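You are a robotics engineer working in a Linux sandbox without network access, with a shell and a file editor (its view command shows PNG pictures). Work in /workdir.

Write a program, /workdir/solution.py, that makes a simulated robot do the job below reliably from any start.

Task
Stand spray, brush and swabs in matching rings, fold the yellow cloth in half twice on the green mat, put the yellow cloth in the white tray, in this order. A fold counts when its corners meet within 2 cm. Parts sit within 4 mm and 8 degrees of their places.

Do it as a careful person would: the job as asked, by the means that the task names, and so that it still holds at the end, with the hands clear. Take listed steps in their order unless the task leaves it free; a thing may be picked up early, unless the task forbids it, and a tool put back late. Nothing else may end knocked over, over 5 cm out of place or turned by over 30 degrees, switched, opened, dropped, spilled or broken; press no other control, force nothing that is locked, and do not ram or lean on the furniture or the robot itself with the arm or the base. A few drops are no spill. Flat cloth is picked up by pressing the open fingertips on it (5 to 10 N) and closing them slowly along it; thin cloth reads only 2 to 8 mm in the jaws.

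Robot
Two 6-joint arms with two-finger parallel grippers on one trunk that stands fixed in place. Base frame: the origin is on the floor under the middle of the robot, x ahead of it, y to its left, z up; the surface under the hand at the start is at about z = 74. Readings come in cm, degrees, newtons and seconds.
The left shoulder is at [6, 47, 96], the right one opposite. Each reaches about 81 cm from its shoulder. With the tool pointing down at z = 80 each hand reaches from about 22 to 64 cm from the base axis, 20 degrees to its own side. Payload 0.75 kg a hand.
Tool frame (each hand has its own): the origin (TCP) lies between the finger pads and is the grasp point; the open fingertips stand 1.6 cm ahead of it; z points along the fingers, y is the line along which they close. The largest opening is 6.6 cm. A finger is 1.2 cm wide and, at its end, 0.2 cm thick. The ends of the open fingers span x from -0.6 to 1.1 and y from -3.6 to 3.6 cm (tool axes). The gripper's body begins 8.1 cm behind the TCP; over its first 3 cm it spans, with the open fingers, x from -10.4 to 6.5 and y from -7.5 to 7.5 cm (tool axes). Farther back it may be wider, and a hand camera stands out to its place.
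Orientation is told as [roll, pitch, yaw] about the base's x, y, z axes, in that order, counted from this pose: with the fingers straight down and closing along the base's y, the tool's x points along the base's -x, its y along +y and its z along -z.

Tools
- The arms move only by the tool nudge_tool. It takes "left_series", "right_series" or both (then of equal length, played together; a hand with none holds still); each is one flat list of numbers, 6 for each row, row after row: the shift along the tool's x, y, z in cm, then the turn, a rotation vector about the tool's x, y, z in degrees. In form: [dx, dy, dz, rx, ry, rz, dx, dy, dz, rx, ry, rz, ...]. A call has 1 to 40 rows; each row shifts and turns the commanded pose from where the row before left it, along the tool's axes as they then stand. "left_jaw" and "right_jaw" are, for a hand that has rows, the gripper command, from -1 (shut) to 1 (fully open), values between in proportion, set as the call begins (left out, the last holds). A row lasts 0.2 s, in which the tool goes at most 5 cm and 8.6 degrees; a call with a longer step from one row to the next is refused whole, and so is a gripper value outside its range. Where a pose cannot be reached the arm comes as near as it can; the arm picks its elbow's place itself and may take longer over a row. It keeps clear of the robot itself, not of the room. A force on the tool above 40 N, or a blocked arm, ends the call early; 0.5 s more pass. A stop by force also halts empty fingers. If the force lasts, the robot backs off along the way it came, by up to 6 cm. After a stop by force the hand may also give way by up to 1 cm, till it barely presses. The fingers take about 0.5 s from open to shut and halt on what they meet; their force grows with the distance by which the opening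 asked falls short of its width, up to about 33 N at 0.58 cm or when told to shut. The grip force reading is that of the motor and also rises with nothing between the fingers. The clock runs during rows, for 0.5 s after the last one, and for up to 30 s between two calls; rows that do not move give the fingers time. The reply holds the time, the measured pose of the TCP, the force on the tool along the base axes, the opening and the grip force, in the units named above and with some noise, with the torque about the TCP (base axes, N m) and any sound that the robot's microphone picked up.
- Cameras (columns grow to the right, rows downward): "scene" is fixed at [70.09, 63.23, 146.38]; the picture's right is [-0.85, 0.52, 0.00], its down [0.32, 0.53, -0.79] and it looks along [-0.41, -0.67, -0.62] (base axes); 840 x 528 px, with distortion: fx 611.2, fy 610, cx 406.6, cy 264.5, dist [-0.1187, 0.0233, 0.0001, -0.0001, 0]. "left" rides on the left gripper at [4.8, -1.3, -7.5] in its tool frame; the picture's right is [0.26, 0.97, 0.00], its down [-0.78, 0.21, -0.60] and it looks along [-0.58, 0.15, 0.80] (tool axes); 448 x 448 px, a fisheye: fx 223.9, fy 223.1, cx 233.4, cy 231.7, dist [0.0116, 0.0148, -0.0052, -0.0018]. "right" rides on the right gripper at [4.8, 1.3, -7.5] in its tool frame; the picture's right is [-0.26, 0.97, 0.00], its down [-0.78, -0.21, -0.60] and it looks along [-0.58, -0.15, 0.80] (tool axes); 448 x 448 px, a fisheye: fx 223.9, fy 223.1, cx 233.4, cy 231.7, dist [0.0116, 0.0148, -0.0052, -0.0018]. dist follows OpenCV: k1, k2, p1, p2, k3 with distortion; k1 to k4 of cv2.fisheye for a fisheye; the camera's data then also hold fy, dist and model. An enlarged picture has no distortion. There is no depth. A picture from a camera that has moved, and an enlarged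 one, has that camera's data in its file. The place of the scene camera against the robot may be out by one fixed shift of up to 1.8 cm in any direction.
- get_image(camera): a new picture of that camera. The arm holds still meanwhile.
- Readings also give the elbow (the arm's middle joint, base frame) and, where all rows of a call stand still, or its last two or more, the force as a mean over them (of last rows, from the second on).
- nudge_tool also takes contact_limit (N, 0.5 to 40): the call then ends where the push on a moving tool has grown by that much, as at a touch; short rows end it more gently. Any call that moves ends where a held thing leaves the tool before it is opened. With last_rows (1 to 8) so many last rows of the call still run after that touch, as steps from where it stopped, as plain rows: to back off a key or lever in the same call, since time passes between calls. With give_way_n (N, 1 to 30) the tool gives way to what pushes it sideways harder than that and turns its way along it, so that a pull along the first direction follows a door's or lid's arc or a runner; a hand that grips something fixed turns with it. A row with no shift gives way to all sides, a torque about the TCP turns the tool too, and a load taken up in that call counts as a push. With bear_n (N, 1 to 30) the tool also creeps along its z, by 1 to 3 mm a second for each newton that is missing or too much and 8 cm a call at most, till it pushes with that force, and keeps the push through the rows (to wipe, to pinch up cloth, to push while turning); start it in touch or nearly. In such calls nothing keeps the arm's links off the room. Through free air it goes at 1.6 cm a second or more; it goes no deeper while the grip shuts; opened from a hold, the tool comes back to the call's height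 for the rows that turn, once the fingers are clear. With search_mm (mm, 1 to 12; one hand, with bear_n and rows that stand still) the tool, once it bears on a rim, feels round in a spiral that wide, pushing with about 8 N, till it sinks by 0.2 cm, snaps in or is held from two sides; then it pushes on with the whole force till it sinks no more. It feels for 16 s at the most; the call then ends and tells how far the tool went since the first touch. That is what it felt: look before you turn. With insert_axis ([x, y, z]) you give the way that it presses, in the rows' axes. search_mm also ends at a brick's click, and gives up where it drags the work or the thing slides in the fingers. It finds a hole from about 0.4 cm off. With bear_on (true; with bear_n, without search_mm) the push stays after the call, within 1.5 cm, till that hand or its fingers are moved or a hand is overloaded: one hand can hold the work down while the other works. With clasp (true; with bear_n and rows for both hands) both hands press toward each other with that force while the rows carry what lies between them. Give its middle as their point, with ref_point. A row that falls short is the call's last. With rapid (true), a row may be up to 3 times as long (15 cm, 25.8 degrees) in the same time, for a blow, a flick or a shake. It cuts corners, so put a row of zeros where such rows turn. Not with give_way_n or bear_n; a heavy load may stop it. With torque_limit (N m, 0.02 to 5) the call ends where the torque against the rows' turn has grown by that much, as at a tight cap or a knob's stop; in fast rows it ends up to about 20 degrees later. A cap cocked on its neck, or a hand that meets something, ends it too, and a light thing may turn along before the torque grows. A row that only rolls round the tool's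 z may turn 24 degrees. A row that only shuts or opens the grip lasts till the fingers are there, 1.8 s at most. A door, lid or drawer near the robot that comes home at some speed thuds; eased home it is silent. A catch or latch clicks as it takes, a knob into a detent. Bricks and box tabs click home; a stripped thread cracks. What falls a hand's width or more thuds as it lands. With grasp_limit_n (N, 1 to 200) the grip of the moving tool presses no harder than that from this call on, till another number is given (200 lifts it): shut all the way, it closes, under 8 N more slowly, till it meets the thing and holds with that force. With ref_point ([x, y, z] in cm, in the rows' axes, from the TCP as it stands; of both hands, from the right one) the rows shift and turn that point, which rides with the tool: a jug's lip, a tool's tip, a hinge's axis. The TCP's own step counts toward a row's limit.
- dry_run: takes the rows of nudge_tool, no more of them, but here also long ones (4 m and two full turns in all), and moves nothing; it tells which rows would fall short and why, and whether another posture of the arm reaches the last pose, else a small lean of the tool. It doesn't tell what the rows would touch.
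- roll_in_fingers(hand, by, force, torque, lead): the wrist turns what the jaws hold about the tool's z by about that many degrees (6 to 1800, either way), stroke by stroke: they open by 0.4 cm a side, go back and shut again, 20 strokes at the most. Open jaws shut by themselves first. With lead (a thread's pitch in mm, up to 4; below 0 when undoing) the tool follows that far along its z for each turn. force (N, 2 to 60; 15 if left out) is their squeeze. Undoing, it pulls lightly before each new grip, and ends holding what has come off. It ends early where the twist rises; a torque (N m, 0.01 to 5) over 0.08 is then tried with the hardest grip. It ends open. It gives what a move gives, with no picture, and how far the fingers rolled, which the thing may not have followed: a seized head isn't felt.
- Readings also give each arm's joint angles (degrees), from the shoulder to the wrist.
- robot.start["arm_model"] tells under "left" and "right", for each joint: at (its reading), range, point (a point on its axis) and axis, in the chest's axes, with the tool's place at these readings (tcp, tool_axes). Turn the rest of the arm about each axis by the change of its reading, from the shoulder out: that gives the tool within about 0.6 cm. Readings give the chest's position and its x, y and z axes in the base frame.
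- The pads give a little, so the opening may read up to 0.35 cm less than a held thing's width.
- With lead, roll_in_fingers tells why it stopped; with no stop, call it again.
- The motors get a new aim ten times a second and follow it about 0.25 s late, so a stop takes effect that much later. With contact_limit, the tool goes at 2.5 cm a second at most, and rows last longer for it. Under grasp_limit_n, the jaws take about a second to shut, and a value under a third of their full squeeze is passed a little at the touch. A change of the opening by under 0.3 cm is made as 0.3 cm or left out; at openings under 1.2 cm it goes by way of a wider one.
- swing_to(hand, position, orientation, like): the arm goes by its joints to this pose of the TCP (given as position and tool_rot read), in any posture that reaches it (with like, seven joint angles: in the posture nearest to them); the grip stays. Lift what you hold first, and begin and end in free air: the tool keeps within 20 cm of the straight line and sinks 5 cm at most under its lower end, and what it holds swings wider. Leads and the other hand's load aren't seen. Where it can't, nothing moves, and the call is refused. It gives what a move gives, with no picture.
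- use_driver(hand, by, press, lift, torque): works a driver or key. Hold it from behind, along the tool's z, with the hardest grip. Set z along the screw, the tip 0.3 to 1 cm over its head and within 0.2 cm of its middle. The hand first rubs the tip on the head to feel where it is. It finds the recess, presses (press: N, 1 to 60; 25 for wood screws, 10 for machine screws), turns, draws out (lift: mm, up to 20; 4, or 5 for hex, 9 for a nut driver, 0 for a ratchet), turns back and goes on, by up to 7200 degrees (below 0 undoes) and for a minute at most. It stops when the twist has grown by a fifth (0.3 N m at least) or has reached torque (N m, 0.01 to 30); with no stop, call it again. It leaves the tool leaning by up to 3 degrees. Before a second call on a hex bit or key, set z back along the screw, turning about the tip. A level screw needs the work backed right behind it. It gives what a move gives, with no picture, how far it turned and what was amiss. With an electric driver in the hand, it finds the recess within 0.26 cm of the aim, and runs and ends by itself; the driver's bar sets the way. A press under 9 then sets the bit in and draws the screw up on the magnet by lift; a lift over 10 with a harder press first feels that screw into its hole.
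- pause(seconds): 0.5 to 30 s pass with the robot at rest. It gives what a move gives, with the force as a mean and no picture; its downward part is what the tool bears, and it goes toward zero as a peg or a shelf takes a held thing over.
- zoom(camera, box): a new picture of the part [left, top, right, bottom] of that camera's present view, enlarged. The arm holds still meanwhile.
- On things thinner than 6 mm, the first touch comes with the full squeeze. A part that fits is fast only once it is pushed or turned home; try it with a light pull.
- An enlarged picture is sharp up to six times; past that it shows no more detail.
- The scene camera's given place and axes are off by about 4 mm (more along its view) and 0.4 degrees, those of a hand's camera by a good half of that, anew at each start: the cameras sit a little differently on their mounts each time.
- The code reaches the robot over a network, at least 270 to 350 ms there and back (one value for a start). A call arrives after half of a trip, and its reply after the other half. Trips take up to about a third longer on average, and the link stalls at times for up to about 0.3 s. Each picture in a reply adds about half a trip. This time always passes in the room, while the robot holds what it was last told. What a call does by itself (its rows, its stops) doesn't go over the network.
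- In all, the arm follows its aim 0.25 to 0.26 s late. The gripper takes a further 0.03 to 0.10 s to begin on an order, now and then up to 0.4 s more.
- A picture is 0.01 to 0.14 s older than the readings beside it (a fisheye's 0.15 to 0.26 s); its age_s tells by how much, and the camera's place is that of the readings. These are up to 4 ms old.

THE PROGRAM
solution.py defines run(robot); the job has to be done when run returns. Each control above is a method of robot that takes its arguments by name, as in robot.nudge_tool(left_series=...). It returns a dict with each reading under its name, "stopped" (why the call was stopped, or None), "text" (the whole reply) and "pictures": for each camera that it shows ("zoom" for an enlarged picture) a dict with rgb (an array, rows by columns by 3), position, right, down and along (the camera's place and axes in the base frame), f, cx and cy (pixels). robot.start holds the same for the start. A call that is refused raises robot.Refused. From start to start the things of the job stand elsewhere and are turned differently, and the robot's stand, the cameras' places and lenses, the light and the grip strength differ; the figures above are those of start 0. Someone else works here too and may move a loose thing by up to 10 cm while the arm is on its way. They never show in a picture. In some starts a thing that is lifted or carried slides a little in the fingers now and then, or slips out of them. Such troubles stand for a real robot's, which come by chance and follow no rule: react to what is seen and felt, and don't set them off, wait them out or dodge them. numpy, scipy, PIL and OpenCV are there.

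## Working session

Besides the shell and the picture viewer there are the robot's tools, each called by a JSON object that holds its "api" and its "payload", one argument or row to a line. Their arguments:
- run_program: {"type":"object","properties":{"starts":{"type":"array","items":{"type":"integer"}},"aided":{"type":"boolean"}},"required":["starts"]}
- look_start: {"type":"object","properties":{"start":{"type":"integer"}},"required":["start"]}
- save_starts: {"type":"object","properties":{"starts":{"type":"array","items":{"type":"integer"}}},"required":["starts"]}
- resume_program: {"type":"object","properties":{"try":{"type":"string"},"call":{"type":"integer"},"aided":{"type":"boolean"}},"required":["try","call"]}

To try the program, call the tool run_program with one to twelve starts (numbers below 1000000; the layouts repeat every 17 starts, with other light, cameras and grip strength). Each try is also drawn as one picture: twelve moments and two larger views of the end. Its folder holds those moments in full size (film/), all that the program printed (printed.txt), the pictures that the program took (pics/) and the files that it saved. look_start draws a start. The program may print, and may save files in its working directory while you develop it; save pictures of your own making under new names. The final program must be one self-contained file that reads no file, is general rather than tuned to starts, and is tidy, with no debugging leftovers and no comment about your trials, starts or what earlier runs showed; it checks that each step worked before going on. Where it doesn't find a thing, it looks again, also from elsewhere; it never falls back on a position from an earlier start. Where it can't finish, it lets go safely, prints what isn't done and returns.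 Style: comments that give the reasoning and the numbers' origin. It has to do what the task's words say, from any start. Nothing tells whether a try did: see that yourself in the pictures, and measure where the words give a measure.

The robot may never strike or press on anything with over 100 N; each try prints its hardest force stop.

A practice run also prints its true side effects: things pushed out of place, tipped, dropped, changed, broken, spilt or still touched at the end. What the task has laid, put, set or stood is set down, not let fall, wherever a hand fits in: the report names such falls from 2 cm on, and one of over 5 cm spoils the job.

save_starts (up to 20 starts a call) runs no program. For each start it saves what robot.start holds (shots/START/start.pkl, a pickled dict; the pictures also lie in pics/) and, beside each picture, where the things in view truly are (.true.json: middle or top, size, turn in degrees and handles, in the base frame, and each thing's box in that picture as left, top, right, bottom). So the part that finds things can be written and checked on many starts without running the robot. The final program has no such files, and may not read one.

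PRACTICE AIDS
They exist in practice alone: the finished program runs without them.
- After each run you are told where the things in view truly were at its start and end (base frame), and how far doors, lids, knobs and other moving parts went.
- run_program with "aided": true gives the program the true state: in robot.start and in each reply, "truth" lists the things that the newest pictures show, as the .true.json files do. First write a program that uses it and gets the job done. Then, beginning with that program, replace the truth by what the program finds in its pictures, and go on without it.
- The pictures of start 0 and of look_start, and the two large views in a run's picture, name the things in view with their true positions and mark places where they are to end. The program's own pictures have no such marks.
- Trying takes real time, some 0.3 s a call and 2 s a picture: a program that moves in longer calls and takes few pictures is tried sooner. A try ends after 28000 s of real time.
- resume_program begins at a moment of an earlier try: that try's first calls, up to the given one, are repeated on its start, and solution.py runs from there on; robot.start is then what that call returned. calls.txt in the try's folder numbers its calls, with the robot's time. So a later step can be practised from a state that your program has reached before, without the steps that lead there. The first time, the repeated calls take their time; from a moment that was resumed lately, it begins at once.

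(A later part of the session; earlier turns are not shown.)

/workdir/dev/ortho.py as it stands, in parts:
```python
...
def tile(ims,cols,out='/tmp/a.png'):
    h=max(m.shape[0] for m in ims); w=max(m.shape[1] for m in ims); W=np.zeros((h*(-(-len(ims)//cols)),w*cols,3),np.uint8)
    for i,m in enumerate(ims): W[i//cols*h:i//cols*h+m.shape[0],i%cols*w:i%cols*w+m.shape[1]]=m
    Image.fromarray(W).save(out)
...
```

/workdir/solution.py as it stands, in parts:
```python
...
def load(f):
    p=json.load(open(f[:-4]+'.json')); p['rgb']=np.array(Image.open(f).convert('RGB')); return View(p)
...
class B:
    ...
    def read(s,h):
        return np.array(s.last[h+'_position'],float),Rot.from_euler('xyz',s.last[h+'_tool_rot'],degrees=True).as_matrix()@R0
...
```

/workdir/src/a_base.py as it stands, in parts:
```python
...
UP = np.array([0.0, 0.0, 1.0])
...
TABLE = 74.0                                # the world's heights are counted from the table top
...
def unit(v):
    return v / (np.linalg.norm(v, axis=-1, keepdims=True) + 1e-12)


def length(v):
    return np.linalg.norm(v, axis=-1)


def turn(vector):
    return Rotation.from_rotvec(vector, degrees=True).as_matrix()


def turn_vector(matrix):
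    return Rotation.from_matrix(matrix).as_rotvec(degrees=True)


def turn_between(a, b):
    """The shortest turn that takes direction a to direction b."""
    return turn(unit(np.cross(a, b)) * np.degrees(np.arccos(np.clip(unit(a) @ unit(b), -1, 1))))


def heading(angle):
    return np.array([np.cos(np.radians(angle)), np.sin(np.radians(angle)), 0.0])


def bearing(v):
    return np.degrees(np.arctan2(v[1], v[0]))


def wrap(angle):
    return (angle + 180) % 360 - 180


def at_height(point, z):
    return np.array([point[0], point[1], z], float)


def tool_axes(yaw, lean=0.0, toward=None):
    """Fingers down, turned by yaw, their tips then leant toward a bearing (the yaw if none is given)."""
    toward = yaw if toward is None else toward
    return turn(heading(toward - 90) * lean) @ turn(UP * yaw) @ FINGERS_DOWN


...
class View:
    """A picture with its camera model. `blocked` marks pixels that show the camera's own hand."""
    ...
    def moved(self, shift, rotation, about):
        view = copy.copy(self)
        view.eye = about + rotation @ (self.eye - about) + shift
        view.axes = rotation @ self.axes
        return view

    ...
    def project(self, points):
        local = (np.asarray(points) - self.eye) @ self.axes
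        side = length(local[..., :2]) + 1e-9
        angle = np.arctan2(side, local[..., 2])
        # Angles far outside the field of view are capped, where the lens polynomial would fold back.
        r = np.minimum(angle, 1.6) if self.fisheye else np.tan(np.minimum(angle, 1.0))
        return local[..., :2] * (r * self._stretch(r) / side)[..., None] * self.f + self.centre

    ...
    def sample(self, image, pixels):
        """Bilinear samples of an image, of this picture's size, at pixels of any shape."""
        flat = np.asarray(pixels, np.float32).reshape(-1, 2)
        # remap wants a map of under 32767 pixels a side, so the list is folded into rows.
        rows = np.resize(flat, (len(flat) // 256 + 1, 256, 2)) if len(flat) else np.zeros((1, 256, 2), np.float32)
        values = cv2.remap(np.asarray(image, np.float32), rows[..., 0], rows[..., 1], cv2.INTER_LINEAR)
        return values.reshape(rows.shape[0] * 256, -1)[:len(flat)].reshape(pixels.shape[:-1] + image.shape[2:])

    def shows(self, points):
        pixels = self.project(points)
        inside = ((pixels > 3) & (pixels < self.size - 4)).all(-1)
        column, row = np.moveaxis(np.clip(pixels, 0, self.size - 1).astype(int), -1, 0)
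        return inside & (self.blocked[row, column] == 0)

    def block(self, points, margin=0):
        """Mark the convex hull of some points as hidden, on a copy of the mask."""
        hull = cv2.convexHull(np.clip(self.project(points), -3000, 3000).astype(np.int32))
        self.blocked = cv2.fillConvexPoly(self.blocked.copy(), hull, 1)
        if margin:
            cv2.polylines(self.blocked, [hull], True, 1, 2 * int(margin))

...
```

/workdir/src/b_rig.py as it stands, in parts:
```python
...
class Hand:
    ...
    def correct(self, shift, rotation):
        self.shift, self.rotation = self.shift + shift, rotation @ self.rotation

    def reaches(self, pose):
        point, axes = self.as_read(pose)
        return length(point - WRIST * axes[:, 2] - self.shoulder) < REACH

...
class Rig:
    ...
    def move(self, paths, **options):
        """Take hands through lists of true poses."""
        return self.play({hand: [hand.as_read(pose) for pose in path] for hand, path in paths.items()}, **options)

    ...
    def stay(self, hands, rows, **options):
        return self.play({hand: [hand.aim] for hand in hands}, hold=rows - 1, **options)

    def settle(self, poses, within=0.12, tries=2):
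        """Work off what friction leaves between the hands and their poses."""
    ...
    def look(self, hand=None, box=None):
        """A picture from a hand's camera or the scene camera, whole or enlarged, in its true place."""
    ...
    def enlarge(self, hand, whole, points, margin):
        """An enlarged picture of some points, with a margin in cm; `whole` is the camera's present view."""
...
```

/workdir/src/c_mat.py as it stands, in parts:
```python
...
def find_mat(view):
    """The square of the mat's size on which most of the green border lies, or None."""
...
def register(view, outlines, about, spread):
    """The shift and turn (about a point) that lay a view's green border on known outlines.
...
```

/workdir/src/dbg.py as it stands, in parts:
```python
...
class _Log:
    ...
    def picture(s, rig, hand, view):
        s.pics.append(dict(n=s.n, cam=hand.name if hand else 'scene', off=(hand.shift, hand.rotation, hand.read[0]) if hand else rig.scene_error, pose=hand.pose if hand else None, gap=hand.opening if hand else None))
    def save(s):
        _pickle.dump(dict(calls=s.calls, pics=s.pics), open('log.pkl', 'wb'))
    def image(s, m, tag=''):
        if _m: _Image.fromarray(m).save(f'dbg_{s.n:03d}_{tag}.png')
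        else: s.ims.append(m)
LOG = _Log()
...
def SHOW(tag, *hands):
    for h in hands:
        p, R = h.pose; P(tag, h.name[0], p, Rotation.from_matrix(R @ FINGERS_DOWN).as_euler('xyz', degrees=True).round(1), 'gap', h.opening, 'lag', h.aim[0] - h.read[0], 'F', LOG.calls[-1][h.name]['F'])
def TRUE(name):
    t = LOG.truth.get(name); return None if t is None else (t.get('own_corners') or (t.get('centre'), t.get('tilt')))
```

```bash
cd /workdir/src; cat > d_solids.py <<'E'
# ---------------------------------------------------------------- round things and their rings

class Item:
    """A round thing that goes into the ring of its colour. All sizes are measured on the things."""

    def __init__(self, name, colour, radius, body, crown, height, grip, slot):
        self.name, self.colour = name, colour
        self.radius, self.body = radius, body       # the coloured cylinder
        self.crown, self.height = crown, height     # radius and top of the cap, bristles or swab heads
        self.grip = grip                            # where the fingers take it, from its foot
        self.slot = slot                            # its ring's place, left of the middle ring
        self.bore, self.rim = radius + 0.075, radius + 0.405

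    def outline(self, foot, axis, eye):
        """The edges of the coloured cylinder: (colour, points, outward normals)."""
        edge = limb(foot, axis, self.radius, eye)
        bevel = 0.15
        foot_seen = (eye - foot) @ axis < 0
        span = (edge, 360 - edge) if foot_seen else (-edge, edge)
        points, normals = arc(foot + axis * bevel, axis, self.radius - bevel, eye, *span, 18)
        return [(self.colour, *flanks(foot, axis, self.radius, 0.3, self.body - 0.3, eye, 16)),
                (self.colour, points + bevel * normals, normals)]

    def ring_outline(self, foot, axis, eye):
        """The ring against the tray, and its lit top face against its shaded walls."""
        edge, top = limb(foot, axis, self.rim, eye), foot + axis * RING_HEIGHT
        bore, outward = arc(top, axis, self.bore, eye, 0, 350, 36)
        return [(self.colour, *flanks(foot, axis, self.rim, 0.3, RING_HEIGHT - 0.3, eye, 7)),
                (self.colour, *arc(foot, axis, self.rim, eye, -edge, edge, 16)),
                (self.colour, *arc(top, axis, self.rim, eye, edge, 360 - edge, 16)),
                ("white", *arc(top, axis, self.rim, eye, -edge, edge, 16)),
                ("white", bore, -outward)]

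    def surface(self, foot, axis):
        return np.r_[tube(foot, axis, self.radius, 0, self.body), tube(foot, axis, self.crown, self.body, self.height)]


# The grip leaves the fingertips over the ring when the thing is home, and lies over its centre of mass.
ITEMS = (Item("spray", "blue", 1.6, 7.8, 1.0, 11.2, 6.0, 6.6),
         Item("brush", "red", 1.1, 5.3, 0.95, 8.5, 4.6, 0.0),
         Item("swabs", "black", 1.4, 6.7, 1.25, 8.0, 5.2, -6.2))
RING_HEIGHT = 3.0
TRAY_FLOOR = TABLE + 0.4
TRAY_SIZE = np.array([26.0, 20.6])
RINGS_FROM_MIDDLE = 10.1        # along the tray, from its middle to the row of rings
WELL_FROM_MIDDLE = -2.7         # and to the middle of the 19.8 cm square well for the cloth


def across(axis, toward):
    return unit(toward - (toward @ axis) * axis)


def limb(foot, axis, radius, eye):
    """The angle, from the side that faces the eye, at which a cylinder turns out of sight."""
    return np.degrees(np.arccos(min(radius / length(np.cross(eye - foot, axis)), 0.99)))


def spokes(axis, first, angles):
    angles = np.radians(angles)[:, None]
    return np.cos(angles) * first + np.sin(angles) * np.cross(axis, first)


def arc(middle, axis, radius, eye, start, end, count):
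    """Points of a circle, with the outward normals of the planes in which the eye sees it there."""
    radial = spokes(axis, across(axis, eye - middle), np.linspace(start, end, count))
    points = middle + radius * radial
    normals = unit(np.cross(np.cross(axis, radial), points - eye))
    return points, normals * np.sign((normals * radial).sum(1))[:, None]


def flanks(foot, axis, radius, low, high, eye, count):
    edge = limb(foot, axis, radius, eye)
    normals = np.repeat(spokes(axis, across(axis, eye - foot), [-edge, edge]), count, 0)
    return foot + radius * normals + np.tile(np.linspace(low, high, count), 2)[:, None] * axis, normals


def tube(foot, axis, radius, low, high):
    radial = spokes(axis, across(axis, np.array([0.48, 0.6, 0.64])), np.arange(0, 360, 30))
    levels = np.linspace(low, high, int((high - low) / 0.7) + 2)
    return (foot + radius * radial + levels[:, None, None] * axis).reshape(-1, 3)


def contrast(views, outline):
    """How well an outline that may be 3 mm off parts its colour from the ground: 0 to about 1."""
    total, count = 0.0, 10.0   # an outline that is hardly seen gets no high mark
    for view in views:
        for colour, points, normals in outline(view.eye):
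            if colour != "white":
                inside, outside = view.sample(view.tint(colour), view.project(
                    points + np.array([-0.35, 0.35])[:, None, None] * normals))
                seen = view.shows(points + 0.35 * normals)
                total += np.clip((inside - outside) / 0.5, -0.5, 1)[seen].sum()
                count += seen.sum()
    return total / count


def coloured(views, colour, points):
    """Which points show a colour in some view."""
    found = np.zeros(points.shape[:-1], bool)
    for view in views:
        tint = view.tint(colour)
        # Black has no hue to go by: it is what is much darker than most of the picture.
        level = np.median(tint[view.blocked == 0]) + 0.55 if colour == "black" else 0.5
        found |= view.shows(points) & (view.sample(tint, view.project(points)) > level)
    return found


def table_grid(middle, half, step):
    steps = np.arange(-half, half + 1e-6, step)
    return at_height(middle, TABLE) + np.stack(np.meshgrid(steps, steps, [0.0]), -1).reshape(-1, 3)


def fit_edges(views, outline, spread, reach=1.0):
    """Least squares fit of outline(x, eye) to the edges in some views, from x = 0 give or take `spread`.

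    Returns x and the share of the visible outline that then lies on an edge.
    """
    x, prior = np.zeros(len(spread)), np.diag(np.array(spread, float) ** -2)
    for limit in reach * np.array([1, 0.7, 0.5, 0.3, 0.2, 0.1, 0.1]):
        slopes, misses, weights, fits = [], [], [], []
        for view in views:
            varied = [outline(x + 1e-3 * step, view.eye) for step in np.eye(len(x))]
            for part, (colour, points, normals) in enumerate(outline(x, view.eye)):
                pixel = length(points - view.eye).mean() / view.f[0]
                half, span = max(1.5 * pixel, limit / 8, 0.04), max(limit, 2.5 * pixel, 0.1)
                offsets = np.linspace(-span, span, 21)
                inside, outside = (view.sample(view.tint(colour), view.project(
                    points[:, None] + (offsets + side * half)[:, None] * normals[:, None])) for side in (-1, 1))
                # The strongest step along each normal, nearer ones preferred; its place is the peak's centroid.
                steps = inside - outside
                peak = np.argmax(steps * (1 - 0.35 * (offsets / span) ** 2), 1)
                height = steps[np.arange(len(points)), peak]
                mass = np.clip(steps - 0.6 * height[:, None], 0, None) + 1e-9
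                mass *= np.abs(offsets - offsets[peak][:, None]) < 1.5 * half
                miss = mass @ offsets / mass.sum(1)
                seen = view.shows(points)
                found = seen & (height > 0.13) & (peak > 0) & (peak < 20)
                noise = np.hypot(0.8 * pixel, 0.04)
                scale = max(limit / 3, noise)
                slopes.append(np.stack([((other[part][1] - points) * normals).sum(1) / 1e-3 for other in varied], 1))
                misses.append(miss)
                weights.append(found / (1 + (miss / scale) ** 2) ** 2 / noise ** 2)
                fits.append((found & (np.abs(miss) < scale))[seen])
                LOG.edges(view, points, seen, found & (np.abs(miss) < scale), limit == reach and part == 0 and view is views[0])  # dbg
        slopes, misses, weights, fits = map(np.concatenate, (slopes, misses, weights, fits))
        x = x + np.linalg.solve(slopes.T * weights @ slopes + prior, slopes.T @ (weights * misses) - prior @ x)
    LOG.draw()  # dbg
    return x, fits.sum() / max(len(fits), 20)


def fit_item(views, item, foot, axis, spread, lean, reach=1.0):
    """An item's foot and axis near a guess, and how well they fit. It leans about the place of the grip."""
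    first = across(axis, np.array([0.48, 0.6, 0.64]))
    sideways = np.array([first, np.cross(axis, first)])

    def place(x):
        leant = unit(axis + np.radians(x[3:]) @ sideways)
        return foot + x[:3] + item.grip * (axis - leant), leant

    x, fit = fit_edges(views, lambda x, eye: item.outline(*place(x), eye), [*spread, lean, lean], reach)
    return *place(x), fit


class Tray:
    """The tray, placed by the foot of its middle ring and the bearing from its well to its rings."""

    def __init__(self, foot, yaw):
        self.foot, self.yaw = foot, yaw
        self.middle = foot - heading(yaw) * RINGS_FROM_MIDDLE
        self.well = self.middle + heading(yaw) * WELL_FROM_MIDDLE

    def ring(self, item):
        return self.foot + heading(self.yaw + 90) * item.slot

    def holds(self, points, margin=0.0):
        local = (points - self.middle) @ turn(UP * self.yaw)
        return (np.abs(local[..., :2]) < TRAY_SIZE / 2 + margin).all(-1)

    def surface(self):
        return np.concatenate([tube(self.ring(item), UP, item.rim, 2, RING_HEIGHT) for item in ITEMS])

    def outline(self, eye):
        return [part for item in ITEMS for part in item.ring_outline(self.ring(item), UP, eye)]

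    def fitted(self, views, reach=0.8):
        def varied(x):
            return Tray(self.foot + x[:3], self.yaw + x[3])

        x, fit = fit_edges(views, lambda x, eye: varied(x).outline(eye), [1.0, 1.0, 0.3, 4.0], reach)
        return varied(x), fit


def find_tray(views, grid):
    """The tray from its blue and its red ring, which nothing else matches as a pair; or None."""
    def best_rings(item):
        feet = grid + UP * (TRAY_FLOOR - TABLE)
        wall = tube(np.zeros(3), UP, (item.bore + item.rim) / 2, RING_HEIGHT, RING_HEIGHT)[:12]
        feet = feet[coloured(views, item.colour, feet + UP * 2.2)]
        feet = feet[coloured(views, item.colour, feet[:, None] + wall).mean(1) > 0.4]
        marks = [contrast(views, lambda eye: item.ring_outline(foot, UP, eye)) for foot in feet]
        return feet[np.argsort(marks)[::-1][:25]]

    blue, red = ITEMS[:2]
    reds, blues = best_rings(red), best_rings(blue)
    trays = [Tray(r, bearing(b - r) - 90) for r in reds for b in blues if abs(length(b - r) - blue.slot) < 0.4]
    marks = [contrast(views, tray.outline) for tray in trays]
    P('tray marks', len(reds), len(blues), len(trays), np.max(marks, initial=0))  # dbg
    return trays[np.argmax(marks)] if trays and max(marks) > 0.3 else None


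def find_standing(views, item, grid):
    """The best place on the grid for an upright item, and its mark."""
    feet = grid[coloured(views, item.colour, grid + UP * 1.5)]
    feet = feet[coloured(views, item.colour, feet[:, None] + np.outer([0.3, 3.0, item.body - 0.6], UP)).sum(1) >= 2]
    marks = [contrast(views, lambda eye: item.outline(foot, UP, eye)) for foot in feet]
    return (feet[np.argmax(marks)], max(marks)) if marks else (None, 0.0)


# ---------------------------------------------------------------- room for the gripper

# Lower and upper corners in the tool frame: the fingers' rail, the wrist, and the housing and the
# camera that stand out on either side (the camera is taken on both sides of the middle).
GRIPPER_BOXES = np.array([[[-3.2, -7.7, -12.0], [3.2, 7.7, -8.1]], [[-4.0, -4.0, -24.0], [4.0, 4.0, -12.0]],
                          [[-10.8, -2.6, -14.0], [-3.0, 2.6, -8.1]], [[3.0, -2.8, -10.0], [6.5, 2.8, -6.5]]])


def clearance(pose, opening, points):
    """The least distance from the gripper to some points."""
    local = (points - pose[0]) @ pose[1]
    x, y, z = np.abs(local[:, 0]), np.abs(local[:, 1]) - opening / 2, local[:, 2]
    width = np.clip((TIP - z) / 5.1, 0, 1)   # the wedge of finger_corners
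    beyond = np.c_[x - 0.6 - 2.1 * width, np.maximum(-y, y - 0.3 - 2.4 * width), np.maximum(z - TIP, -8.1 - z)]
    boxes = np.maximum(GRIPPER_BOXES[:, :1] - local, local - GRIPPER_BOXES[:, 1:])
    outside = np.concatenate([beyond[None], boxes])
    return (length(np.maximum(outside, 0)) + np.minimum(outside.max(-1), 0)).min()


def backed(pose, distance):
    return pose[0] - distance * pose[1][:, 2], pose[1]


def raised(pose, height):
    return pose[0] + UP * height, pose[1]


E
python3 - <<'E'
s=open('/workdir/src/dbg.py').read()
s=s.replace("    def save(s):","""    drawing = False
    def edges(s, view, points, seen, good, first):
        if first: s.e = []
        s.e.append((view, points, seen, good))
    def draw(s):
        if not s.drawing: return
        last = s.e[-len(s.e) // 7:]
        for view in {id(e[0]): e[0] for e in last}.values():
            U = np.concatenate([view.project(e[1]) for e in last if e[0] is view]); S = np.concatenate([e[2] for e in last if e[0] is view]); G = np.concatenate([e[3] for e in last if e[0] is view])
            if not S.any(): continue
            a = np.maximum(U[S].min(0) - 15, 0).astype(int); b = np.minimum(U[S].max(0) + 15, view.size).astype(int); z = 300 / max(b - a)
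            m = cv2.resize(view.rgb[a[1]:b[1], a[0]:b[0]], None, fx=z, fy=z, interpolation=cv2.INTER_CUBIC)
            for u, sn, g in zip(U, S, G): cv2.circle(m, tuple(((u - a + .5) * z).astype(int).tolist()), 1, (0, 255, 0) if g else (255, 0, 255) if sn else (255, 255, 0), -1)
            s.k = getattr(s, 'k', 0) + 1; cv2.putText(m, str(s.n), (2, 12), 0, .45, (255, 255, 0)); s.image(m, '%03d' % s.k)
    def save(s):""")
open('/workdir/src/dbg.py','w').write(s)
E
cat > e_items.py <<'E'
# ---------------------------------------------------------------- the job

PAD = np.array([0.0, 0.0, 0.6])   # the middle of the pads' flat ends, in the tool frame
TRAVEL = TABLE + 16.5             # at this height of the TCP the whole hand clears the standing spray


class Job:
    def __init__(self, robot):
        self.rig = Rig(robot)
        self.left, self.right = self.rig.hands
        self.mat = self.tray = None
        self.outlines = []
        self.places = {}   # item: (foot, axis) as last seen

    def locate(self, hand, spread=(0.4, 1.5)):
        """Correct a hand's pose by what its camera sees of the mat; returns the corrected view."""
        view = self.rig.look(hand)
        about = hand.pose[0]
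        shift, rotation, count = register(view, self.outlines, about, spread)
        P('locate', hand.name, shift, turn_vector(rotation), count)  # dbg
        if count < 60:
            return view
        hand.correct(shift, rotation)
        return view.moved(shift, rotation, about)

    def survey(self):
        """Find the mat, and calibrate all three cameras on it."""
        scene = self.rig.look()
        self.mat = find_mat(scene)
        self.outlines = [(False, *self.mat.outline())]
        self.rig.move({hand: [(self.mat.middle + [-10, 13 * hand.side, 18], tool_axes(0))] for hand in self.rig.hands},
                      step=4.5, hold=1)
        for hand in self.rig.hands:
            self.locate(hand, (2.0, 5.0))
        # The arms know the base frame better than the scene camera does, so the mat is placed by them.
        common = at_height((self.left.shift + self.right.shift) / 2, 0)
        self.mat = Mat(self.mat.middle - common, self.mat.yaw)
        self.outlines = [(False, *self.mat.outline())]
        for hand in self.rig.hands:
            hand.correct(-common, np.eye(3))
        self.rig.scene_error = register(scene, self.outlines, scene.eye, (2.0, 0.5))[:2]
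        P('mat', self.mat.middle, self.mat.yaw, self.left.shift, self.right.shift)  # dbg

    def travel(self, hand, pose, **options):
        """Go to a pose by way of the travelling height."""
        here = hand.pose
        path = [(at_height(here[0], max(here[0][2], TRAVEL)), here[1]),
                (at_height(pose[0], max(pose[0][2], TRAVEL)), pose[1]), pose]
        return self.rig.move({hand: path}, hold=1, **options)

    def overview(self, spot, yaw=None):
        """Look at a spot from above and in front, with the fingers out of the way below it in the picture."""
        hand = self.right
        yaw = bearing(spot - hand.shoulder) if yaw is None else yaw
        self.travel(hand, (at_height(spot, TABLE + 19) - heading(yaw) * 9, tool_axes(yaw, 25)),
                    jaws={hand: FULL_OPENING}, step=4.0)
        return [self.locate(hand), self.rig.look()]

    def work_area(self):
        grid = table_grid(self.right.shoulder, 80, 0.4)
        return grid[(length(grid - at_height(self.right.shoulder, TABLE)) < 80) & (grid[:, 0] > 20)]

    def find_things(self, views):
        grid = self.work_area()
        grid = grid[~self.tray.holds(grid, 0.5) & (length(grid - self.tray.foot) < 40)]
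        for item in ITEMS:
            if item in self.done:
                continue
            foot, mark = find_standing(views, item, grid)
            foot, axis, fit = fit_item(views[:1], item, foot, UP, (1, 1, 0.3), 0.1, 0.8)
            P('found', item.name, foot, round(mark, 2), round(fit, 2), TRUE(NAMES[item.name]))  # dbg
            self.places[item] = foot, UP

    def obstacles(self, but):
        return np.concatenate([self.tray.surface()] + [item.surface(*place) for item, place in self.places.items()
                                                       if item is not but])

    def plan_grip(self, item):
        """The axes and opening that leave most room round an upright item.

        The tool leans 25 degrees or more in the plane of its pads: that gives reach, keeps the pads along
        the item and keeps the housing on the robot's side of it.
        """
        hand, foot = self.right, self.places[item][0]
        others, radial = self.obstacles(item), bearing(foot - hand.shoulder)
        best = -np.inf, None, None
        for yaw in radial + np.arange(-70, 71, 7):
            for lean in range(25, 55, 3):
                pose = self.grip_pose(item, foot, tool_axes(yaw, lean))
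                if not (hand.reaches(pose) and hand.reaches(raised(pose, 6))):
                    continue
                for play in (1.1, 0.8, 0.5):
                    opening = 2 * (item.radius + play)
                    room = min(clearance(p, opening, others) for p in (pose, backed(pose, 2), backed(pose, 5)))
                    mark = min(room, 1.2) + 0.6 * play - 0.004 * abs(yaw - radial) - 0.015 * lean
                    if mark > best[0]:
                        best = mark, pose[1], opening
                        P_ = room, yaw, lean, play  # dbg
        P('plan', item.name, P_)  # dbg
        return best[1:]

    @staticmethod
    def grip_pose(item, foot, axes):
        return foot + UP * item.grip - axes @ PAD, axes

    def see_item(self, item, foot, axis, spread, lean, reach, enlarge=False):
        hand = self.right
        view = self.rig.look(hand)
        foot, axis, fit = fit_item([view], item, foot, axis, spread, lean, reach)
        if enlarge:
            close = self.rig.enlarge(hand, view, [foot, foot + axis * item.grip], item.radius + 0.4)
            f2, a2, fit = fit_item([close], item, foot, axis, spread, lean, 0.4)
            P('  zoom changes', f2 - foot, np.degrees(a2 - axis))  # dbg
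            foot, axis = f2, a2
        P('see', item.name, foot, np.degrees(axis[:2]), round(fit, 2), TRUE(NAMES[item.name]))  # dbg
        return foot, axis, fit

    def pick(self, item):
        hand, rig = self.right, self.rig
        axes, opening = self.plan_grip(item)
        foot = self.places[item][0]
        self.travel(hand, backed(self.grip_pose(item, foot, axes), 9), jaws={hand: opening})
        for back in (3.0, 0.0, 0.0):
            foot, _, fit = self.see_item(item, foot, UP, (0.8, 0.8, 0.4), 0.5, 1.2 if back else 0.6)
            pose = backed(self.grip_pose(item, foot, axes), back)
            if length(pose[0] - hand.pose[0]) > 1:
                rig.move({hand: [pose]}, step=1.5, hold=1)
            if not back:
                rig.settle({hand: pose})
        SHOW('at grip', hand)  # dbg
        rig.stay([hand], 4, jaws={hand: 0}, grasp_limit_n=25)
        SHOW('gripped', hand)  # dbg
        return self.in_hand(foot, UP)

    def in_hand(self, foot, axis):
        point, axes = self.right.pose
        return (foot - point) @ axes, axis @ axes

    def in_world(self, held):
        point, axes = self.right.pose
        return point + axes @ held[0], axes @ held[1]

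    def see_held(self, item, held):
        foot, axis, fit = self.see_item(item, *self.in_world(held), (0.4, 0.4, 0.4), 5.0, 0.8, enlarge=True)
        new = self.in_hand(foot, axis)
        P('   in hand', new[0], np.degrees(new[1]), 'change', new[0] - held[0], np.degrees(new[1] - held[1]))  # dbg
        return new

    @staticmethod
    def upright_pose(held, foot, yaw):
        """The pose, at about that yaw, in which a held item stands upright with its foot at a place."""
        lean = np.degrees(np.arctan2(-held[1][0], -held[1][2]))
        axes = tool_axes(yaw, lean)
        axes = turn_between(axes @ held[1], UP) @ axes
        return foot - axes @ held[0], axes

    def plan_release(self, item, held):
        hand, ring = self.right, self.tray.ring(item)
        others, radial = self.obstacles(item), bearing(ring - hand.shoulder)
        others = others[length((others - ring)[:, :2]) > item.rim + 0.1]

        def mark(yaw):
            pose = self.upright_pose(held, ring, yaw)
            room = min(clearance(p, 2 * item.radius + 1.2, others) for p in (pose, raised(pose, 3), backed(pose, 3)))
            return min(room, 1.5) - 0.01 * abs(yaw - radial)

        return max(radial + np.arange(-60, 61, 5), key=mark)

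    def see_ring(self, item, ring, held, spread, reach):
        hand = self.right
        view = self.rig.look(hand)
        close = self.rig.enlarge(hand, view, [ring, ring + UP * RING_HEIGHT], item.rim + 0.6)
        for v in (view, close):
            v.block(item.surface(*self.in_world(held)), margin=0.01 * v.f[0])
            x, fit = fit_edges([v], lambda x, eye: item.ring_outline(ring + x, UP, eye), spread, reach)
            ring, reach = ring + x, 0.4
            P('ring', item.name, ring, round(fit, 2))  # dbg
        return ring

    def insert(self, item, held):
        hand, rig = self.right, self.rig
        rig.move({hand: [raised(hand.pose, 9.5)]}, step=1.5, hold=1)
        held = self.see_held(item, held)
        ring, yaw = self.tray.ring(item), self.plan_release(item, held)
        rig.move({hand: [self.upright_pose(held, at_height(ring, TABLE + 9.5), yaw)]}, step=2.0, hold=1)
        held = self.see_held(item, held)
        ring = self.see_ring(item, ring, held, (0.6, 0.6, 0.4), 1.0)
        pose = self.upright_pose(held, ring + UP * (RING_HEIGHT + 1.2), yaw)
        rig.move({hand: [pose]}, step=1.0, hold=1)
        rig.settle({hand: pose}, tries=1)
        ring = self.see_ring(item, ring, held, (0.3, 0.3, 0.1), 0.5)
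        for gap in (0.8, 0.4, 0.3, 0.3, 0.3):
            foot, axis = self.in_world(held)
            miss = ring + UP * (RING_HEIGHT + gap) - foot
            P('miss', miss, np.degrees(axis[:2]))  # dbg
            if length(miss[:2]) < 0.04 and gap == 0.3:
                break
            rig.shift({hand: np.r_[0.8 * miss[:2], min(miss[2], 0)]}, step=0.5, hold=1)
        ring2 = self.see_ring(item, ring, held, (0.3, 0.3, 0.1), 0.4)
        rig.enlarge(None, self.scene, [ring, ring + UP * 6], 3)
        for k in range(2):
            rig.shift({hand: -UP * 0.5}, step=0.25, hold=1)
            foot, axis = self.in_world(held)
            P('down', ring + UP * RING_HEIGHT - foot, np.degrees(axis[:2]), LOG.calls[-1]['right']['F'])  # dbg
        rig.stay([hand], 2, bear_n=8, search_mm=4, insert_axis=(-held[1]).round(3).tolist())
        foot, axis = self.in_world(held)
        P('searched', ring - foot, np.degrees(axis[:2]))  # dbg
        rig.enlarge(None, self.scene, [ring, ring + UP * 6], 3)
        self.see_held(item, held)
        hand.aim = hand.read
        rig.stay([hand], 4, jaws={hand: 2 * item.radius + 1.2})
        rig.shift({hand: -hand.aim[1][:, 2] * 8}, step=1.0)
        self.places[item] = ring, UP
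        self.done.add(item)
        rig.look(hand)
        P('RESULT', item.name, TRUE(NAMES[item.name]), TRUE('white tray'))  # dbg


NAMES = dict(spray='screen spray', brush='dust brush', swabs='swab tube')


def run(robot):
    robot = LOG.wrap(robot); LOG.drawing = True
    try:
        job = Job(robot); job.done = set()
        job.survey()
        job.rig.move({job.left: [(job.mat.middle + [-15, 28, 22], tool_axes(0))]}, step=4.5)
        job.scene = job.rig.look()
        job.tray = find_tray([job.scene], job.work_area())
        views = job.overview(job.tray.foot + heading(job.tray.yaw) * 8)
        job.tray, fit = job.tray.fitted(views[:1]); P('tray', job.tray.foot, job.tray.yaw, fit)
        job.find_things(views)
        for item in ITEMS:
            job.insert(item, job.pick(item))
    finally:
        LOG.save()
E
cat > mk.sh <<'E'
#!/bin/bash
cd /workdir/src; cat a_base.py dbg.py "$@" > ../solution.py; python3 -m py_compile ../solution.py && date
E
chmod +x mk.sh
cat > /workdir/dev/t9.py <<'E'
import pickle,time,json
for f in ('a_base','dbg','b_rig','c_mat','d_solids'): exec(open(f'/workdir/src/{f}.py').read())
def P(*a): pass
for s in range(17):
    d=pickle.load(open(f'/workdir/shots/{s}/start.pkl','rb')); t=time.time()
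    v=View(d['pictures']['scene'])
    T={t['name']:t for c in ('scene','left','right') for t in json.load(open(f'/workdir/shots/{s}/pics/000_{c}.true.json'))['things']}
    m=Mat(T['green mat']['top'],0); sh,R,n=register(v,[(False,*m.outline())],v.eye,(2,.5)); v=v.moved(sh,R,v.eye)
    S=np.array([6,-47,74.]); g=table_grid(S,80,.4); g=g[(length(g-S)<80)&(g[:,0]>20)]
    tr=find_tray([v],g)
    if tr is None: print(s,'no tray'); continue
    mk=contrast([v],tr.outline)
    tr,fit=tr.fitted([v]); o=[s,tr.foot-[51.9,m.middle[1]-33,74.4],round(tr.yaw,1),round(mk,2),round(fit,2)]
    g=g[~tr.holds(g,.5)&(length(g-tr.foot)<40)]
    for it,n in zip(ITEMS,('screen spray','dust brush','swab tube')):
        f,mark=find_standing([v],it,g); o+=[(f-T[n]['centre'])[:2] if f is not None else None,round(mark,2)]
    print(*o,round(time.time()-t,1))
E
cd /workdir/dev; python3 t9.py
```

```text
0 [-0.16 -0.81 -0.49] 0.4 0.89 0.54 [-0.2  0.4] 0.72 [-0.2  0.3] 0.81 [-0.3  0.4] 0.83 0.8
1 [ 0.09 -0.74 -0.46] -0.4 0.89 0.56 [0.  0.2] 0.73 [-0.1  0.4] 0.81 [ 0.2 -1.6] 0.48 1.3
2 [-0.18 -0.84 -0.52] 0.3 0.89 0.57 [-0.2 -0.3] 0.81 [-0.3 -1.5] 0.62 [0.  0.5] 0.83 0.7
3 [-0.04 -0.18 -0.18] 1.3 0.52 0.43 [-0.2 -0.2] 0.63 [0.1 0.2] 0.64 [-0.1 -0.1] 0.83 0.7
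4 [-0.06 -0.44 -0.33] 0.2 0.87 0.4 [-0.1 -0.1] 0.72 [-0.1 -0.6] 0.77 [ 0.  -0.9] 0.83 1.0
5 [-0.25  0.28 -0.55] 0.0 0.9 0.7 [-0.1  0.3] 0.67 [0.  0.1] 0.77 [-0.1 -0.1] 0.83 0.7
6 [-0.11 -0.59 -0.44] 0.4 0.91 0.6 [-0.1  0.4] 0.8 None 0.0 [0.  0.5] 0.83 0.8
7 [-0.12 -0.27 -0.29] 0.1 0.92 0.7 [-0.3  0.3] 0.72 [-0.3  0. ] 0.77 [-0.1  0.4] 0.83 0.5
8 [-0.05 -0.46 -0.32] 0.3 0.91 0.64 [-0.3 -0.2] 0.6 [-0.2  0.4] 0.81 [-0.1  0.4] 0.83 0.6
9 [-0.03 -0.44 -0.37] 0.1 0.92 0.64 [0.  0.2] 0.61 [ 0. -1.] 0.65 [-0.4  0.3] 0.82 0.6
10 [-0.22  0.41 -0.61] 0.2 0.9 0.6 [-0.1  0.5] 0.71 [-0.3  0.5] 0.72 [-0.2  0.3] 0.83 0.9
11 [ 0.05  0.24 -0.34] 1.3 0.52 0.44 [-0.2  0.1] 0.53 [0.1 0.6] 0.71 [-38.9  13.6] 0.82 0.6
12 [-0.16  0.25 -0.6 ] 0.4 0.83 0.48 [-0.3  0.1] 0.55 [-0.3  0.6] 0.69 [-0.1 -0.1] 0.83 0.7
13 [-0.1 -0.1 -0.2] 0.1 0.91 0.62 [-0.1  0.4] 0.61 [-0.1  0.2] 0.75 [-0.1  0.6] 0.83 0.5
14 [-0.2  -0.82  0.02] -0.8 0.41 0.18 [0.  0.3] 0.69 [-0.3  0.1] 0.64 [-0.1  0. ] 0.82 0.6
15 [-0.11  0.29 -0.36] 0.7 0.59 0.58 [ 0.  -0.5] 0.44 [ 0.  -0.1] 0.69 [-0.2  0.1] 0.83 0.7
16 [-0.09 -0.36 -0.33] 0.2 0.93 0.71 [-0.2  0.1] 0.61 [-0.1  0.4] 0.81 [-0.1  0.6] 0.83 0.6
```

```bash
cd /workdir/src; ./mk.sh b_rig.py c_mat.py d_solids.py e_items.py
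```

```text
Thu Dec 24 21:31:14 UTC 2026
```

{"api": "run_program", "payload": {
  "starts": [5,7],
  "aided": true
}}

```text
start 5: the program ran to its end; ended at 190 s after 127 calls; force stops 0; side effects: none; picture: runs/010_start5/film.png
truly, at the start (base frame, cm): screen spray middle [72.9, -24.1, 79.6], turned 88.0 degrees; dust brush middle [60.4, -28.3, 78.2], turned -36.0 degrees; swab tube middle [61.7, -41.7, 78.0], turned 133.0 degrees; yellow cloth middle [48.7, -3.0, 74.3], its own corners [[29.2, 10.5, 74.3], [35.2, -21.3, 74.3], [67.0, -16.0, 74.3], [61.1, 15.8, 74.3]], 100% lying open; green mat top [47.3, -2.0, 74.2], turned 90.0 degrees; white tray top [39.1, -35.0, 74.4], turned 90.0 degrees; white tray middle [41.8, -35.0, 75.7], turned -90.0 degrees; battery cell middle [34.8, -53.0, 75.5], turned -90.0 degrees; battery cell middle [38.8, -53.0, 75.5], turned 90.0 degrees; battery cell middle [42.8, -53.0, 75.5], turned 90.0 degrees; battery cell middle [46.8, -53.0, 75.5], turned -90.0 degrees; cell rest middle [44.8, -53.0, 74.5], turned -90.0 degrees; battery cell middle [50.8, -53.0, 75.5], turned -90.0 degrees; battery cell middle [54.8, -53.0, 75.5], turned 90.0 degrees
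truly, at the end (base frame, cm): screen spray middle [50.4, -29.2, 80.0], turned 60.0 degrees; dust brush middle [50.2, -35.8, 78.6], turned -49.0 degrees; swab tube middle [76.5, -49.2, 75.4], turned 151.0 degrees; yellow cloth middle [48.7, -3.0, 74.3], its own corners [[29.2, 10.5, 74.3], [35.2, -21.3, 74.3], [67.0, -16.0, 74.3], [61.1, 15.8, 74.3]], 100% lying open; green mat top [47.3, -2.0, 74.2], turned 90.0 degrees; white tray middle [40.1, -35.5, 75.7], turned -91.0 degrees; battery cell middle [50.8, -53.0, 75.5], turned -90.0 degrees; battery cell middle [46.8, -53.0, 75.5], turned -90.0 degrees; battery cell middle [54.8, -53.0, 75.5], turned 90.0 degrees; battery cell middle [42.8, -53.0, 75.5], turned 90.0 degrees; cell rest middle [44.8, -53.0, 74.5], turned -90.0 degrees; battery cell middle [38.8, -53.0, 75.5], turned 90.0 degrees; battery cell middle [34.8, -53.0, 75.5], turned -90.0 degrees; port board middle [48.8, 48.8, 75.6], turned -90.0 degrees; upper battery shell middle [56.3, -74.0, 74.7], turned -90.0 degrees; loudspeaker middle [54.7, 48.8, 75.7], turned -90.0 degrees

start 7: the program ran to its end; ended at 192 s after 127 calls; force stops 0; side effects: kit tray is still touched; picture: runs/010_start7/film.png
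truly, at the start (base frame, cm): screen spray middle [67.1, -28.9, 79.6], turned -89.0 degrees; dust brush middle [61.1, -39.8, 78.2], turned 88.0 degrees; swab tube middle [60.5, -25.8, 78.0], turned -92.0 degrees; yellow cloth middle [49.2, 7.8, 74.3], its own corners [[32.6, 24.6, 74.3], [32.7, -7.7, 74.3], [65.0, -8.3, 74.3], [64.9, 24.0, 74.3]], 100% lying open; green mat top [47.3, 8.0, 74.2], turned 90.0 degrees; white tray top [39.1, -25.0, 74.4], turned 90.0 degrees; battery cell middle [34.8, -43.0, 75.5], turned -90.0 degrees; battery cell middle [38.8, -43.0, 75.5], turned 90.0 degrees; battery cell middle [42.8, -43.0, 75.5], turned 90.0 degrees; white tray middle [41.8, -25.0, 75.7], turned -90.0 degrees; battery cell middle [46.8, -43.0, 75.5], turned -90.0 degrees; cell rest middle [44.8, -43.0, 74.5], turned -90.0 degrees; battery cell middle [50.8, -43.0, 75.5], turned -90.0 degrees; battery cell middle [54.8, -43.0, 75.5], turned 90.0 degrees
truly, at the end (base frame, cm): screen spray middle [48.1, -19.9, 85.3], turned -62.0 degrees; dust brush middle [48.4, -26.5, 83.9], turned 105.0 degrees; swab tube middle [69.3, -17.2, 75.4], turned 37.0 degrees; yellow cloth middle [49.2, 7.8, 74.3], its own corners [[32.6, 24.6, 74.3], [32.7, -7.7, 74.3], [65.0, -8.3, 74.3], [64.9, 24.0, 74.3]], 100% lying open; green mat top [47.3, 8.0, 74.2], turned 90.0 degrees; white tray top [36.9, -26.3, 76.8], turned 90.0 degrees; white tray middle [39.2, -26.3, 78.7], turned -90.0 degrees; battery cell middle [50.8, -43.0, 75.5], turned -90.0 degrees; battery cell middle [46.8, -43.0, 75.5], turned -90.0 degrees; battery cell middle [54.8, -43.0, 75.5], turned 90.0 degrees; cell rest middle [44.8, -43.0, 74.5], turned -90.0 degrees; battery cell middle [42.8,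 -43.0, 75.5], turned 90.0 degrees; battery cell middle [38.8, -43.0, 75.5], turned 90.0 degrees; battery cell middle [34.8, -43.0, 75.5], turned -90.0 degrees; lower battery shell middle [44.8, -64.0, 74.6], turned -90.0 degrees; upper battery shell middle [56.3, -64.0, 74.7], turned -90.0 degrees
```

```bash
cd /workdir/runs; cut -c1-260 010_start5/out.txt
```

```text
#3 t=3 locate left [ 0.13 -0.22 -0.59] [ 0.27 -1.2  -0.02] 316
#4 t=3 locate right [0.04 0.09 0.24] [-0.27 -0.72  2.3 ] 292
#4 t=3 mat [47.22 -2.   74.2 ] 0.0 [ 0.05 -0.15 -0.59] [-0.05  0.15  0.24]
#6 t=6 tray marks 25 25 93 0.8635699297930743
#8 t=9 locate right [-0.04 -0.07 -0.08] [-0.6  0.2  0.3] 115
#9 t=9 tray [ 52.06 -34.98  74.23] 0.1843569115048196 0.7278911564625851
#9 t=9 found spray [ 72.66 -23.65  74.04] 0.72 0.72 ([72.9, -24.1, 79.6], 0)
#9 t=9 found brush [ 60.6  -27.88  73.82] 0.79 0.56 ([60.4, -28.3, 78.2], 0)
#9 t=9 found swabs [ 62.13 -41.51  73.51] 0.91 1.0 ([61.7, -41.7, 78.0], 0)
#9 t=9 plan spray (np.float64(1.5731741217384805), np.float64(19.30011931288062), 37, 1.1)
#11 t=15 see spray [ 73.46 -23.68  73.28] [ 0.16 -0.49] 0.84 ([72.9, -24.1, 79.6], 0)
#13 t=18 see spray [ 73.48 -23.84  73.35] [ 0.21 -0.41] 0.86 ([72.9, -24.1, 79.6], 0)
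#17 t=23 see spray [ 73.28 -23.9   73.56] [ 0.26 -0.51] 0.86 ([72.9, -24.1, 79.6], 0)
#19 t=26 at grip r [ 72.5  -24.11  78.57] [ -0.1 -35.9  19.1] gap 5.39 lag [0.6  0.29 2.82] F [8.7, 2.2, -2.0]
#20 t=28 gripped r [ 72.48 -24.02  78.61] [ -0.  -36.   19.4] gap 3.1 lag [0.62 0.2  2.78] F [12.4, 4.7, -0.5]
#23 t=30   zoom changes [-0.16 -0.01  0.25] [ 0.81  0.34 -0.07]
#23 t=30 see spray [ 72.34 -23.99  79.69] [5.15 0.74] 1.0 ([72.4, -24.1, 85.4], 3)
#23 t=30    in hand [2.2  0.11 4.18] [-35.22  -1.12 -45.18] change [-0.13  0.26 -0.37] [-1.53 -1.12  1.17]
#26 t=35   zoom changes [-0.46 -0.03  0.37] [ 4.16  0.28 -0.16]
#26 t=35 see spray [ 51.91 -28.48  82.04] [4.29 0.32] 0.8 ([51.4, -28.5, 87.9], 1)
#26 t=35    in hand [2.31 0.1  4.38] [-37.17  -2.26 -43.54] change [ 0.12 -0.01  0.2 ] [-1.95 -1.14  1.64]
#28 t=35 ring spray [ 52.25 -28.46  74.2 ] 0.74
#28 t=35 ring spray [ 52.14 -28.48  74.39] 0.82
#29 t=39    text: None ["right hand out of reach, approached as far as the arm can: row 5 (row 5: the arm can't take that pose from this posture; short by 0.6 cm and 0.0 degrees)"]
#30 t=40    text: None ["right hand out of reach, approached as far as the arm can: row 1 (row 1: the arm can't take that pose from this posture; short by 0.8 cm and 0.0 degrees)"]
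#32 t=40 ring spray [ 52.52 -28.69  74.34] 0.71
#32 t=40 ring spray [ 52.44 -28.68  74.45] 0.73
#32 t=40 miss [-0.04 -0.34 -1.28] [ 0.14 -0.33]
#33 t=43 miss [ 0.1  -0.38 -0.39] [ 0.17 -0.4 ]
#34 t=45 miss [ 0.12 -0.07 -0.01] [ 0.15 -0.33]
#35 t=46 miss [0.12 0.02 0.14] [ 0.22 -0.22]
#36 t=47 miss [0.14 0.04 0.17] [ 0.22 -0.22]
#39 t=49 ring spray [ 52.8  -28.51  74.47] 0.59
#39 t=49 ring spray [ 52.68 -28.54  74.59] 0.63
#41 t=52 down [ 0.02  0.11 -0.03] [ 0.08 -0.44] [-2.8, -0.2, 4.9]
#42 t=53 down [-0.26  0.01  0.04] [-0.66 -0.75] [-3.5, -1.1, 11.7]
#43 t=62    text: None ['the right tool went since the first touch: [0.12, 0.92, 0.04]']
#43 t=62 searched [-0.42 -0.91 -3.  ] [-0.76 -0.72]
#46 t=62   zoom changes [-0.24 -0.07  0.27] [ 2.38  1.38 -0.11]
#46 t=62 see spray [ 52.49 -27.94  77.52] [3.75 0.87] 0.53 ([51.7, -27.8, 83.0], 2)
#46 t=62    in hand [2.58 0.08 4.06] [-40.67  -2.5  -40.28] change [ 0.26 -0.02 -0.32] [-3.5  -0.24  3.26]
#49 t=68 RESULT spray ([52.0, -28.6, 80.0], 0) ([41.8, -35.0, 75.7], 0)
#49 t=68 plan brush (np.float64(1.369336719394296), np.float64(89.29453984001455), 25, 1.1)
#51 t=73 see brush [ 60.16 -27.22  72.95] [0.23 0.01] 0.98 ([60.4, -28.3, 78.2], 0)
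#53 t=75 see brush [ 60.34 -27.28  73.16] [ 0.38 -0.06] 1.0 ([60.4, -28.3, 78.2], 0)
#57 t=80 see brush [ 60.42 -27.45  73.47] [ 0.4  -0.15] 1.0 ([60.4, -28.3, 78.2], 0)
#60 t=85 at grip r [ 60.04 -27.84  77.34] [  1.7 -24.6  88.6] gap 4.35 lag [0.64 0.69 3.51] F [6.0, 1.3, -2.2]
#61 t=88 gripped r [ 59.97 -27.8   77.44] [  1.6 -24.8  88.5] gap 2.06 lag [0.71 0.65 3.41] F [8.0, 1.3, -0.1]
#64 t=90   zoom changes [-0.01 -0.25  0.35] [ 0.14  1.42 -0.08]
#64 t=90 see brush [ 58.98 -28.4   79.8 ] [5.03 3.29] 1.0 ([59.4, -28.8, 84.1], 4)
#64 t=90    in hand [ 1.4  -0.02  3.09] [-25.81   0.32 -51.15] change [ 0.07  0.52 -0.65] [-1.81 -1.13  0.85]
#67 t=93   zoom changes [-0.13 -0.13  0.19] [ 1.48  0.3  -0.05]
#67 t=93 see brush [ 51.56 -35.49  81.18] [2.68 0.27] 0.83 ([51.5, -36.0, 85.5], 1)
#67 t=93    in hand [1.51 0.04 3.11] [-25.43   0.37 -51.34] change [0.11 0.06 0.02] [ 0.38  0.05 -0.19]
#69 t=93 ring brush [ 52.01 -34.74  74.31] 0.86
#69 t=93 ring brush [ 51.92 -34.81  74.53] 0.99
#73 t=99 ring brush [ 52.07 -34.85  74.47] 0.68
#73 t=99 ring brush [ 52.04 -34.83  74.49] 0.79
#73 t=99 miss [0.36 0.09 0.23] [0.62 0.34]
#74 t=102 miss [ 0.32  0.05 -0.2 ] [0.54 0.38]
#75 t=103 miss [-0.01  0.   -0.33] [0.41 0.34]
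#77 t=103 ring brush [ 52.08 -34.81  74.45] 0.7
#77 t=103 ring brush [ 52.02 -34.79  74.49] 0.83
#79 t=106 down [ 0.01 -0.08 -0.03] [0.78 0.25] [-5.6, 0.4, 1.4]
#80 t=108 down [-0.08 -0.16  0.32] [ 0.83 -0.01] [-2.9, -0.9, 2.3]
#81 t=126    text: None ['the right tool went since the first touch: [-0.01, -0.19, -0.03]']
#81 t=126 searched [-0.32  0.   -1.46] [-0.59 -0.45]
#84 t=126   zoom changes [-0.16 -0.2   0.4 ] [-2.02  0.28  0.21]
#84 t=126 see brush [ 50.91 -36.42  76.74] [5.61 6.18] 0.94 ([52.0, -35.4, 80.3], 2)
#84 t=126    in hand [3.03 0.47 1.45] [-33.06  -1.57 -46.77] change [ 1.51  0.43 -1.66] [-7.63 -1.94  4.57]
#87 t=132 RESULT brush ([50.2, -35.8, 78.6], 0) ([40.1, -35.5, 75.7], 0)
#87 t=132 plan swabs (np.float64(2.9446040689054995), np.float64(5.57711187374387), 25, 1.1)
#89 t=137 see swabs [ 62.4  -41.54  73.08] [ 0.04 -0.31] 1.0 ([61.7, -41.7, 78.0], 0)
#91 t=139 see swabs [ 62.27 -41.64  73.43] [-0.04 -0.26] 1.0 ([61.7, -41.7, 78.0], 0)
#95 t=144 see swabs [ 62.2  -41.67  73.51] [-0.09 -0.37] 0.98 ([61.7, -41.7, 78.0], 0)
#97 t=147 at grip r [ 62.   -41.65  78.9 ] [  0.4 -24.5   5.7] gap 5.05 lag [1.   0.07 2.47] F [-0.8, -0.9, -1.3]
#98 t=149 gripped r [ 62.06 -41.81  78.93] [  0.  -24.6   5.8] gap 2.67 lag [0.94 0.23 2.44] F [-0.9, 0.4, 0.0]
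#101 t=152   zoom changes [-0.08  0.04  0.25] [ 0.47 -0.05 -0.03]
#101 t=152 see swabs [ 60.58 -42.11  79.68] [4.34 0.88] 1.0 ([60.6, -42.1, 83.9], 4)
#101 t=152    in hand [2.08 0.09 4.63] [-24.25  -0.32 -51.91] change [-0.04 -0.03 -0.36] [-0.36 -0.33  0.17]
#104 t=155   zoom changes [-0.1  -0.02  0.19] [ 0.2   0.03 -0.01]
#104 t=155 see swabs [ 51.28 -41.2   81.21] [2.91 0.89] 0.97 ([51.2, -41.4, 85.4], 2)
#104 t=155    in hand [2.13 0.1  4.69] [-24.27  -0.27 -51.9 ] change [0.05 0.01 0.06] [-0.02  0.05  0.01]
#106 t=155 ring swabs [ 51.69 -41.36  74.42] 0.13
#106 t=155 ring swabs [ 51.62 -41.28  74.43] 0.15
#110 t=161 ring swabs [ 51.58 -41.45  74.45] 0.16
#110 t=161 ring swabs [ 51.54 -41.42  74.43] 0.13
#110 t=161 miss [ 0.25 -0.1  -0.07] [0.43 0.23]
#111 t=163 miss [ 0.3  -0.07 -0.25] [0.74 0.28]
#112 t=165 miss [ 0.17 -0.04  0.06] [1.   0.21]
#113 t=166 miss [-0.08  0.03  0.04] [0.87 0.25]
#114 t=167 miss [-0.13  0.05  0.03] [0.74 0.28]
#117 t=168 ring swabs [ 51.5  -41.46  74.44] 0.23
#117 t=168 ring swabs [ 51.46 -41.43  74.47] 0.14
#119 t=172 down [-0.31  0.02 -0.11] [0.38 0.1 ] [-0.2, 0.0, 1.9]
#120 t=173 down [-0.4   0.04  0.2 ] [0.25 0.13] [-0.1, -1.3, 3.8]
#121 t=183    text: None ['the right tool went since the first touch: [0.05, 1.0, -0.17]']
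#121 t=183 searched [-0.63 -1.   -2.61] [-0.33 -0.06]
#124 t=183   zoom changes [-0.12  0.    0.13] [ 0.76 -0.08  0.  ]
#124 t=183 see swabs [ 52.14 -40.56  76.82] [0.53 1.98] 0.64 ([52.0, -40.7, 81.4], 5)
#124 t=183    in hand [ 2.31 -0.01  4.84] [-25.79   1.16 -51.15] change [ 0.18 -0.11  0.15] [-1.52  1.43  0.75]
#127 t=189 RESULT swabs ([76.5, -49.2, 75.4], 90) ([40.1, -35.5, 75.7], 0)
```

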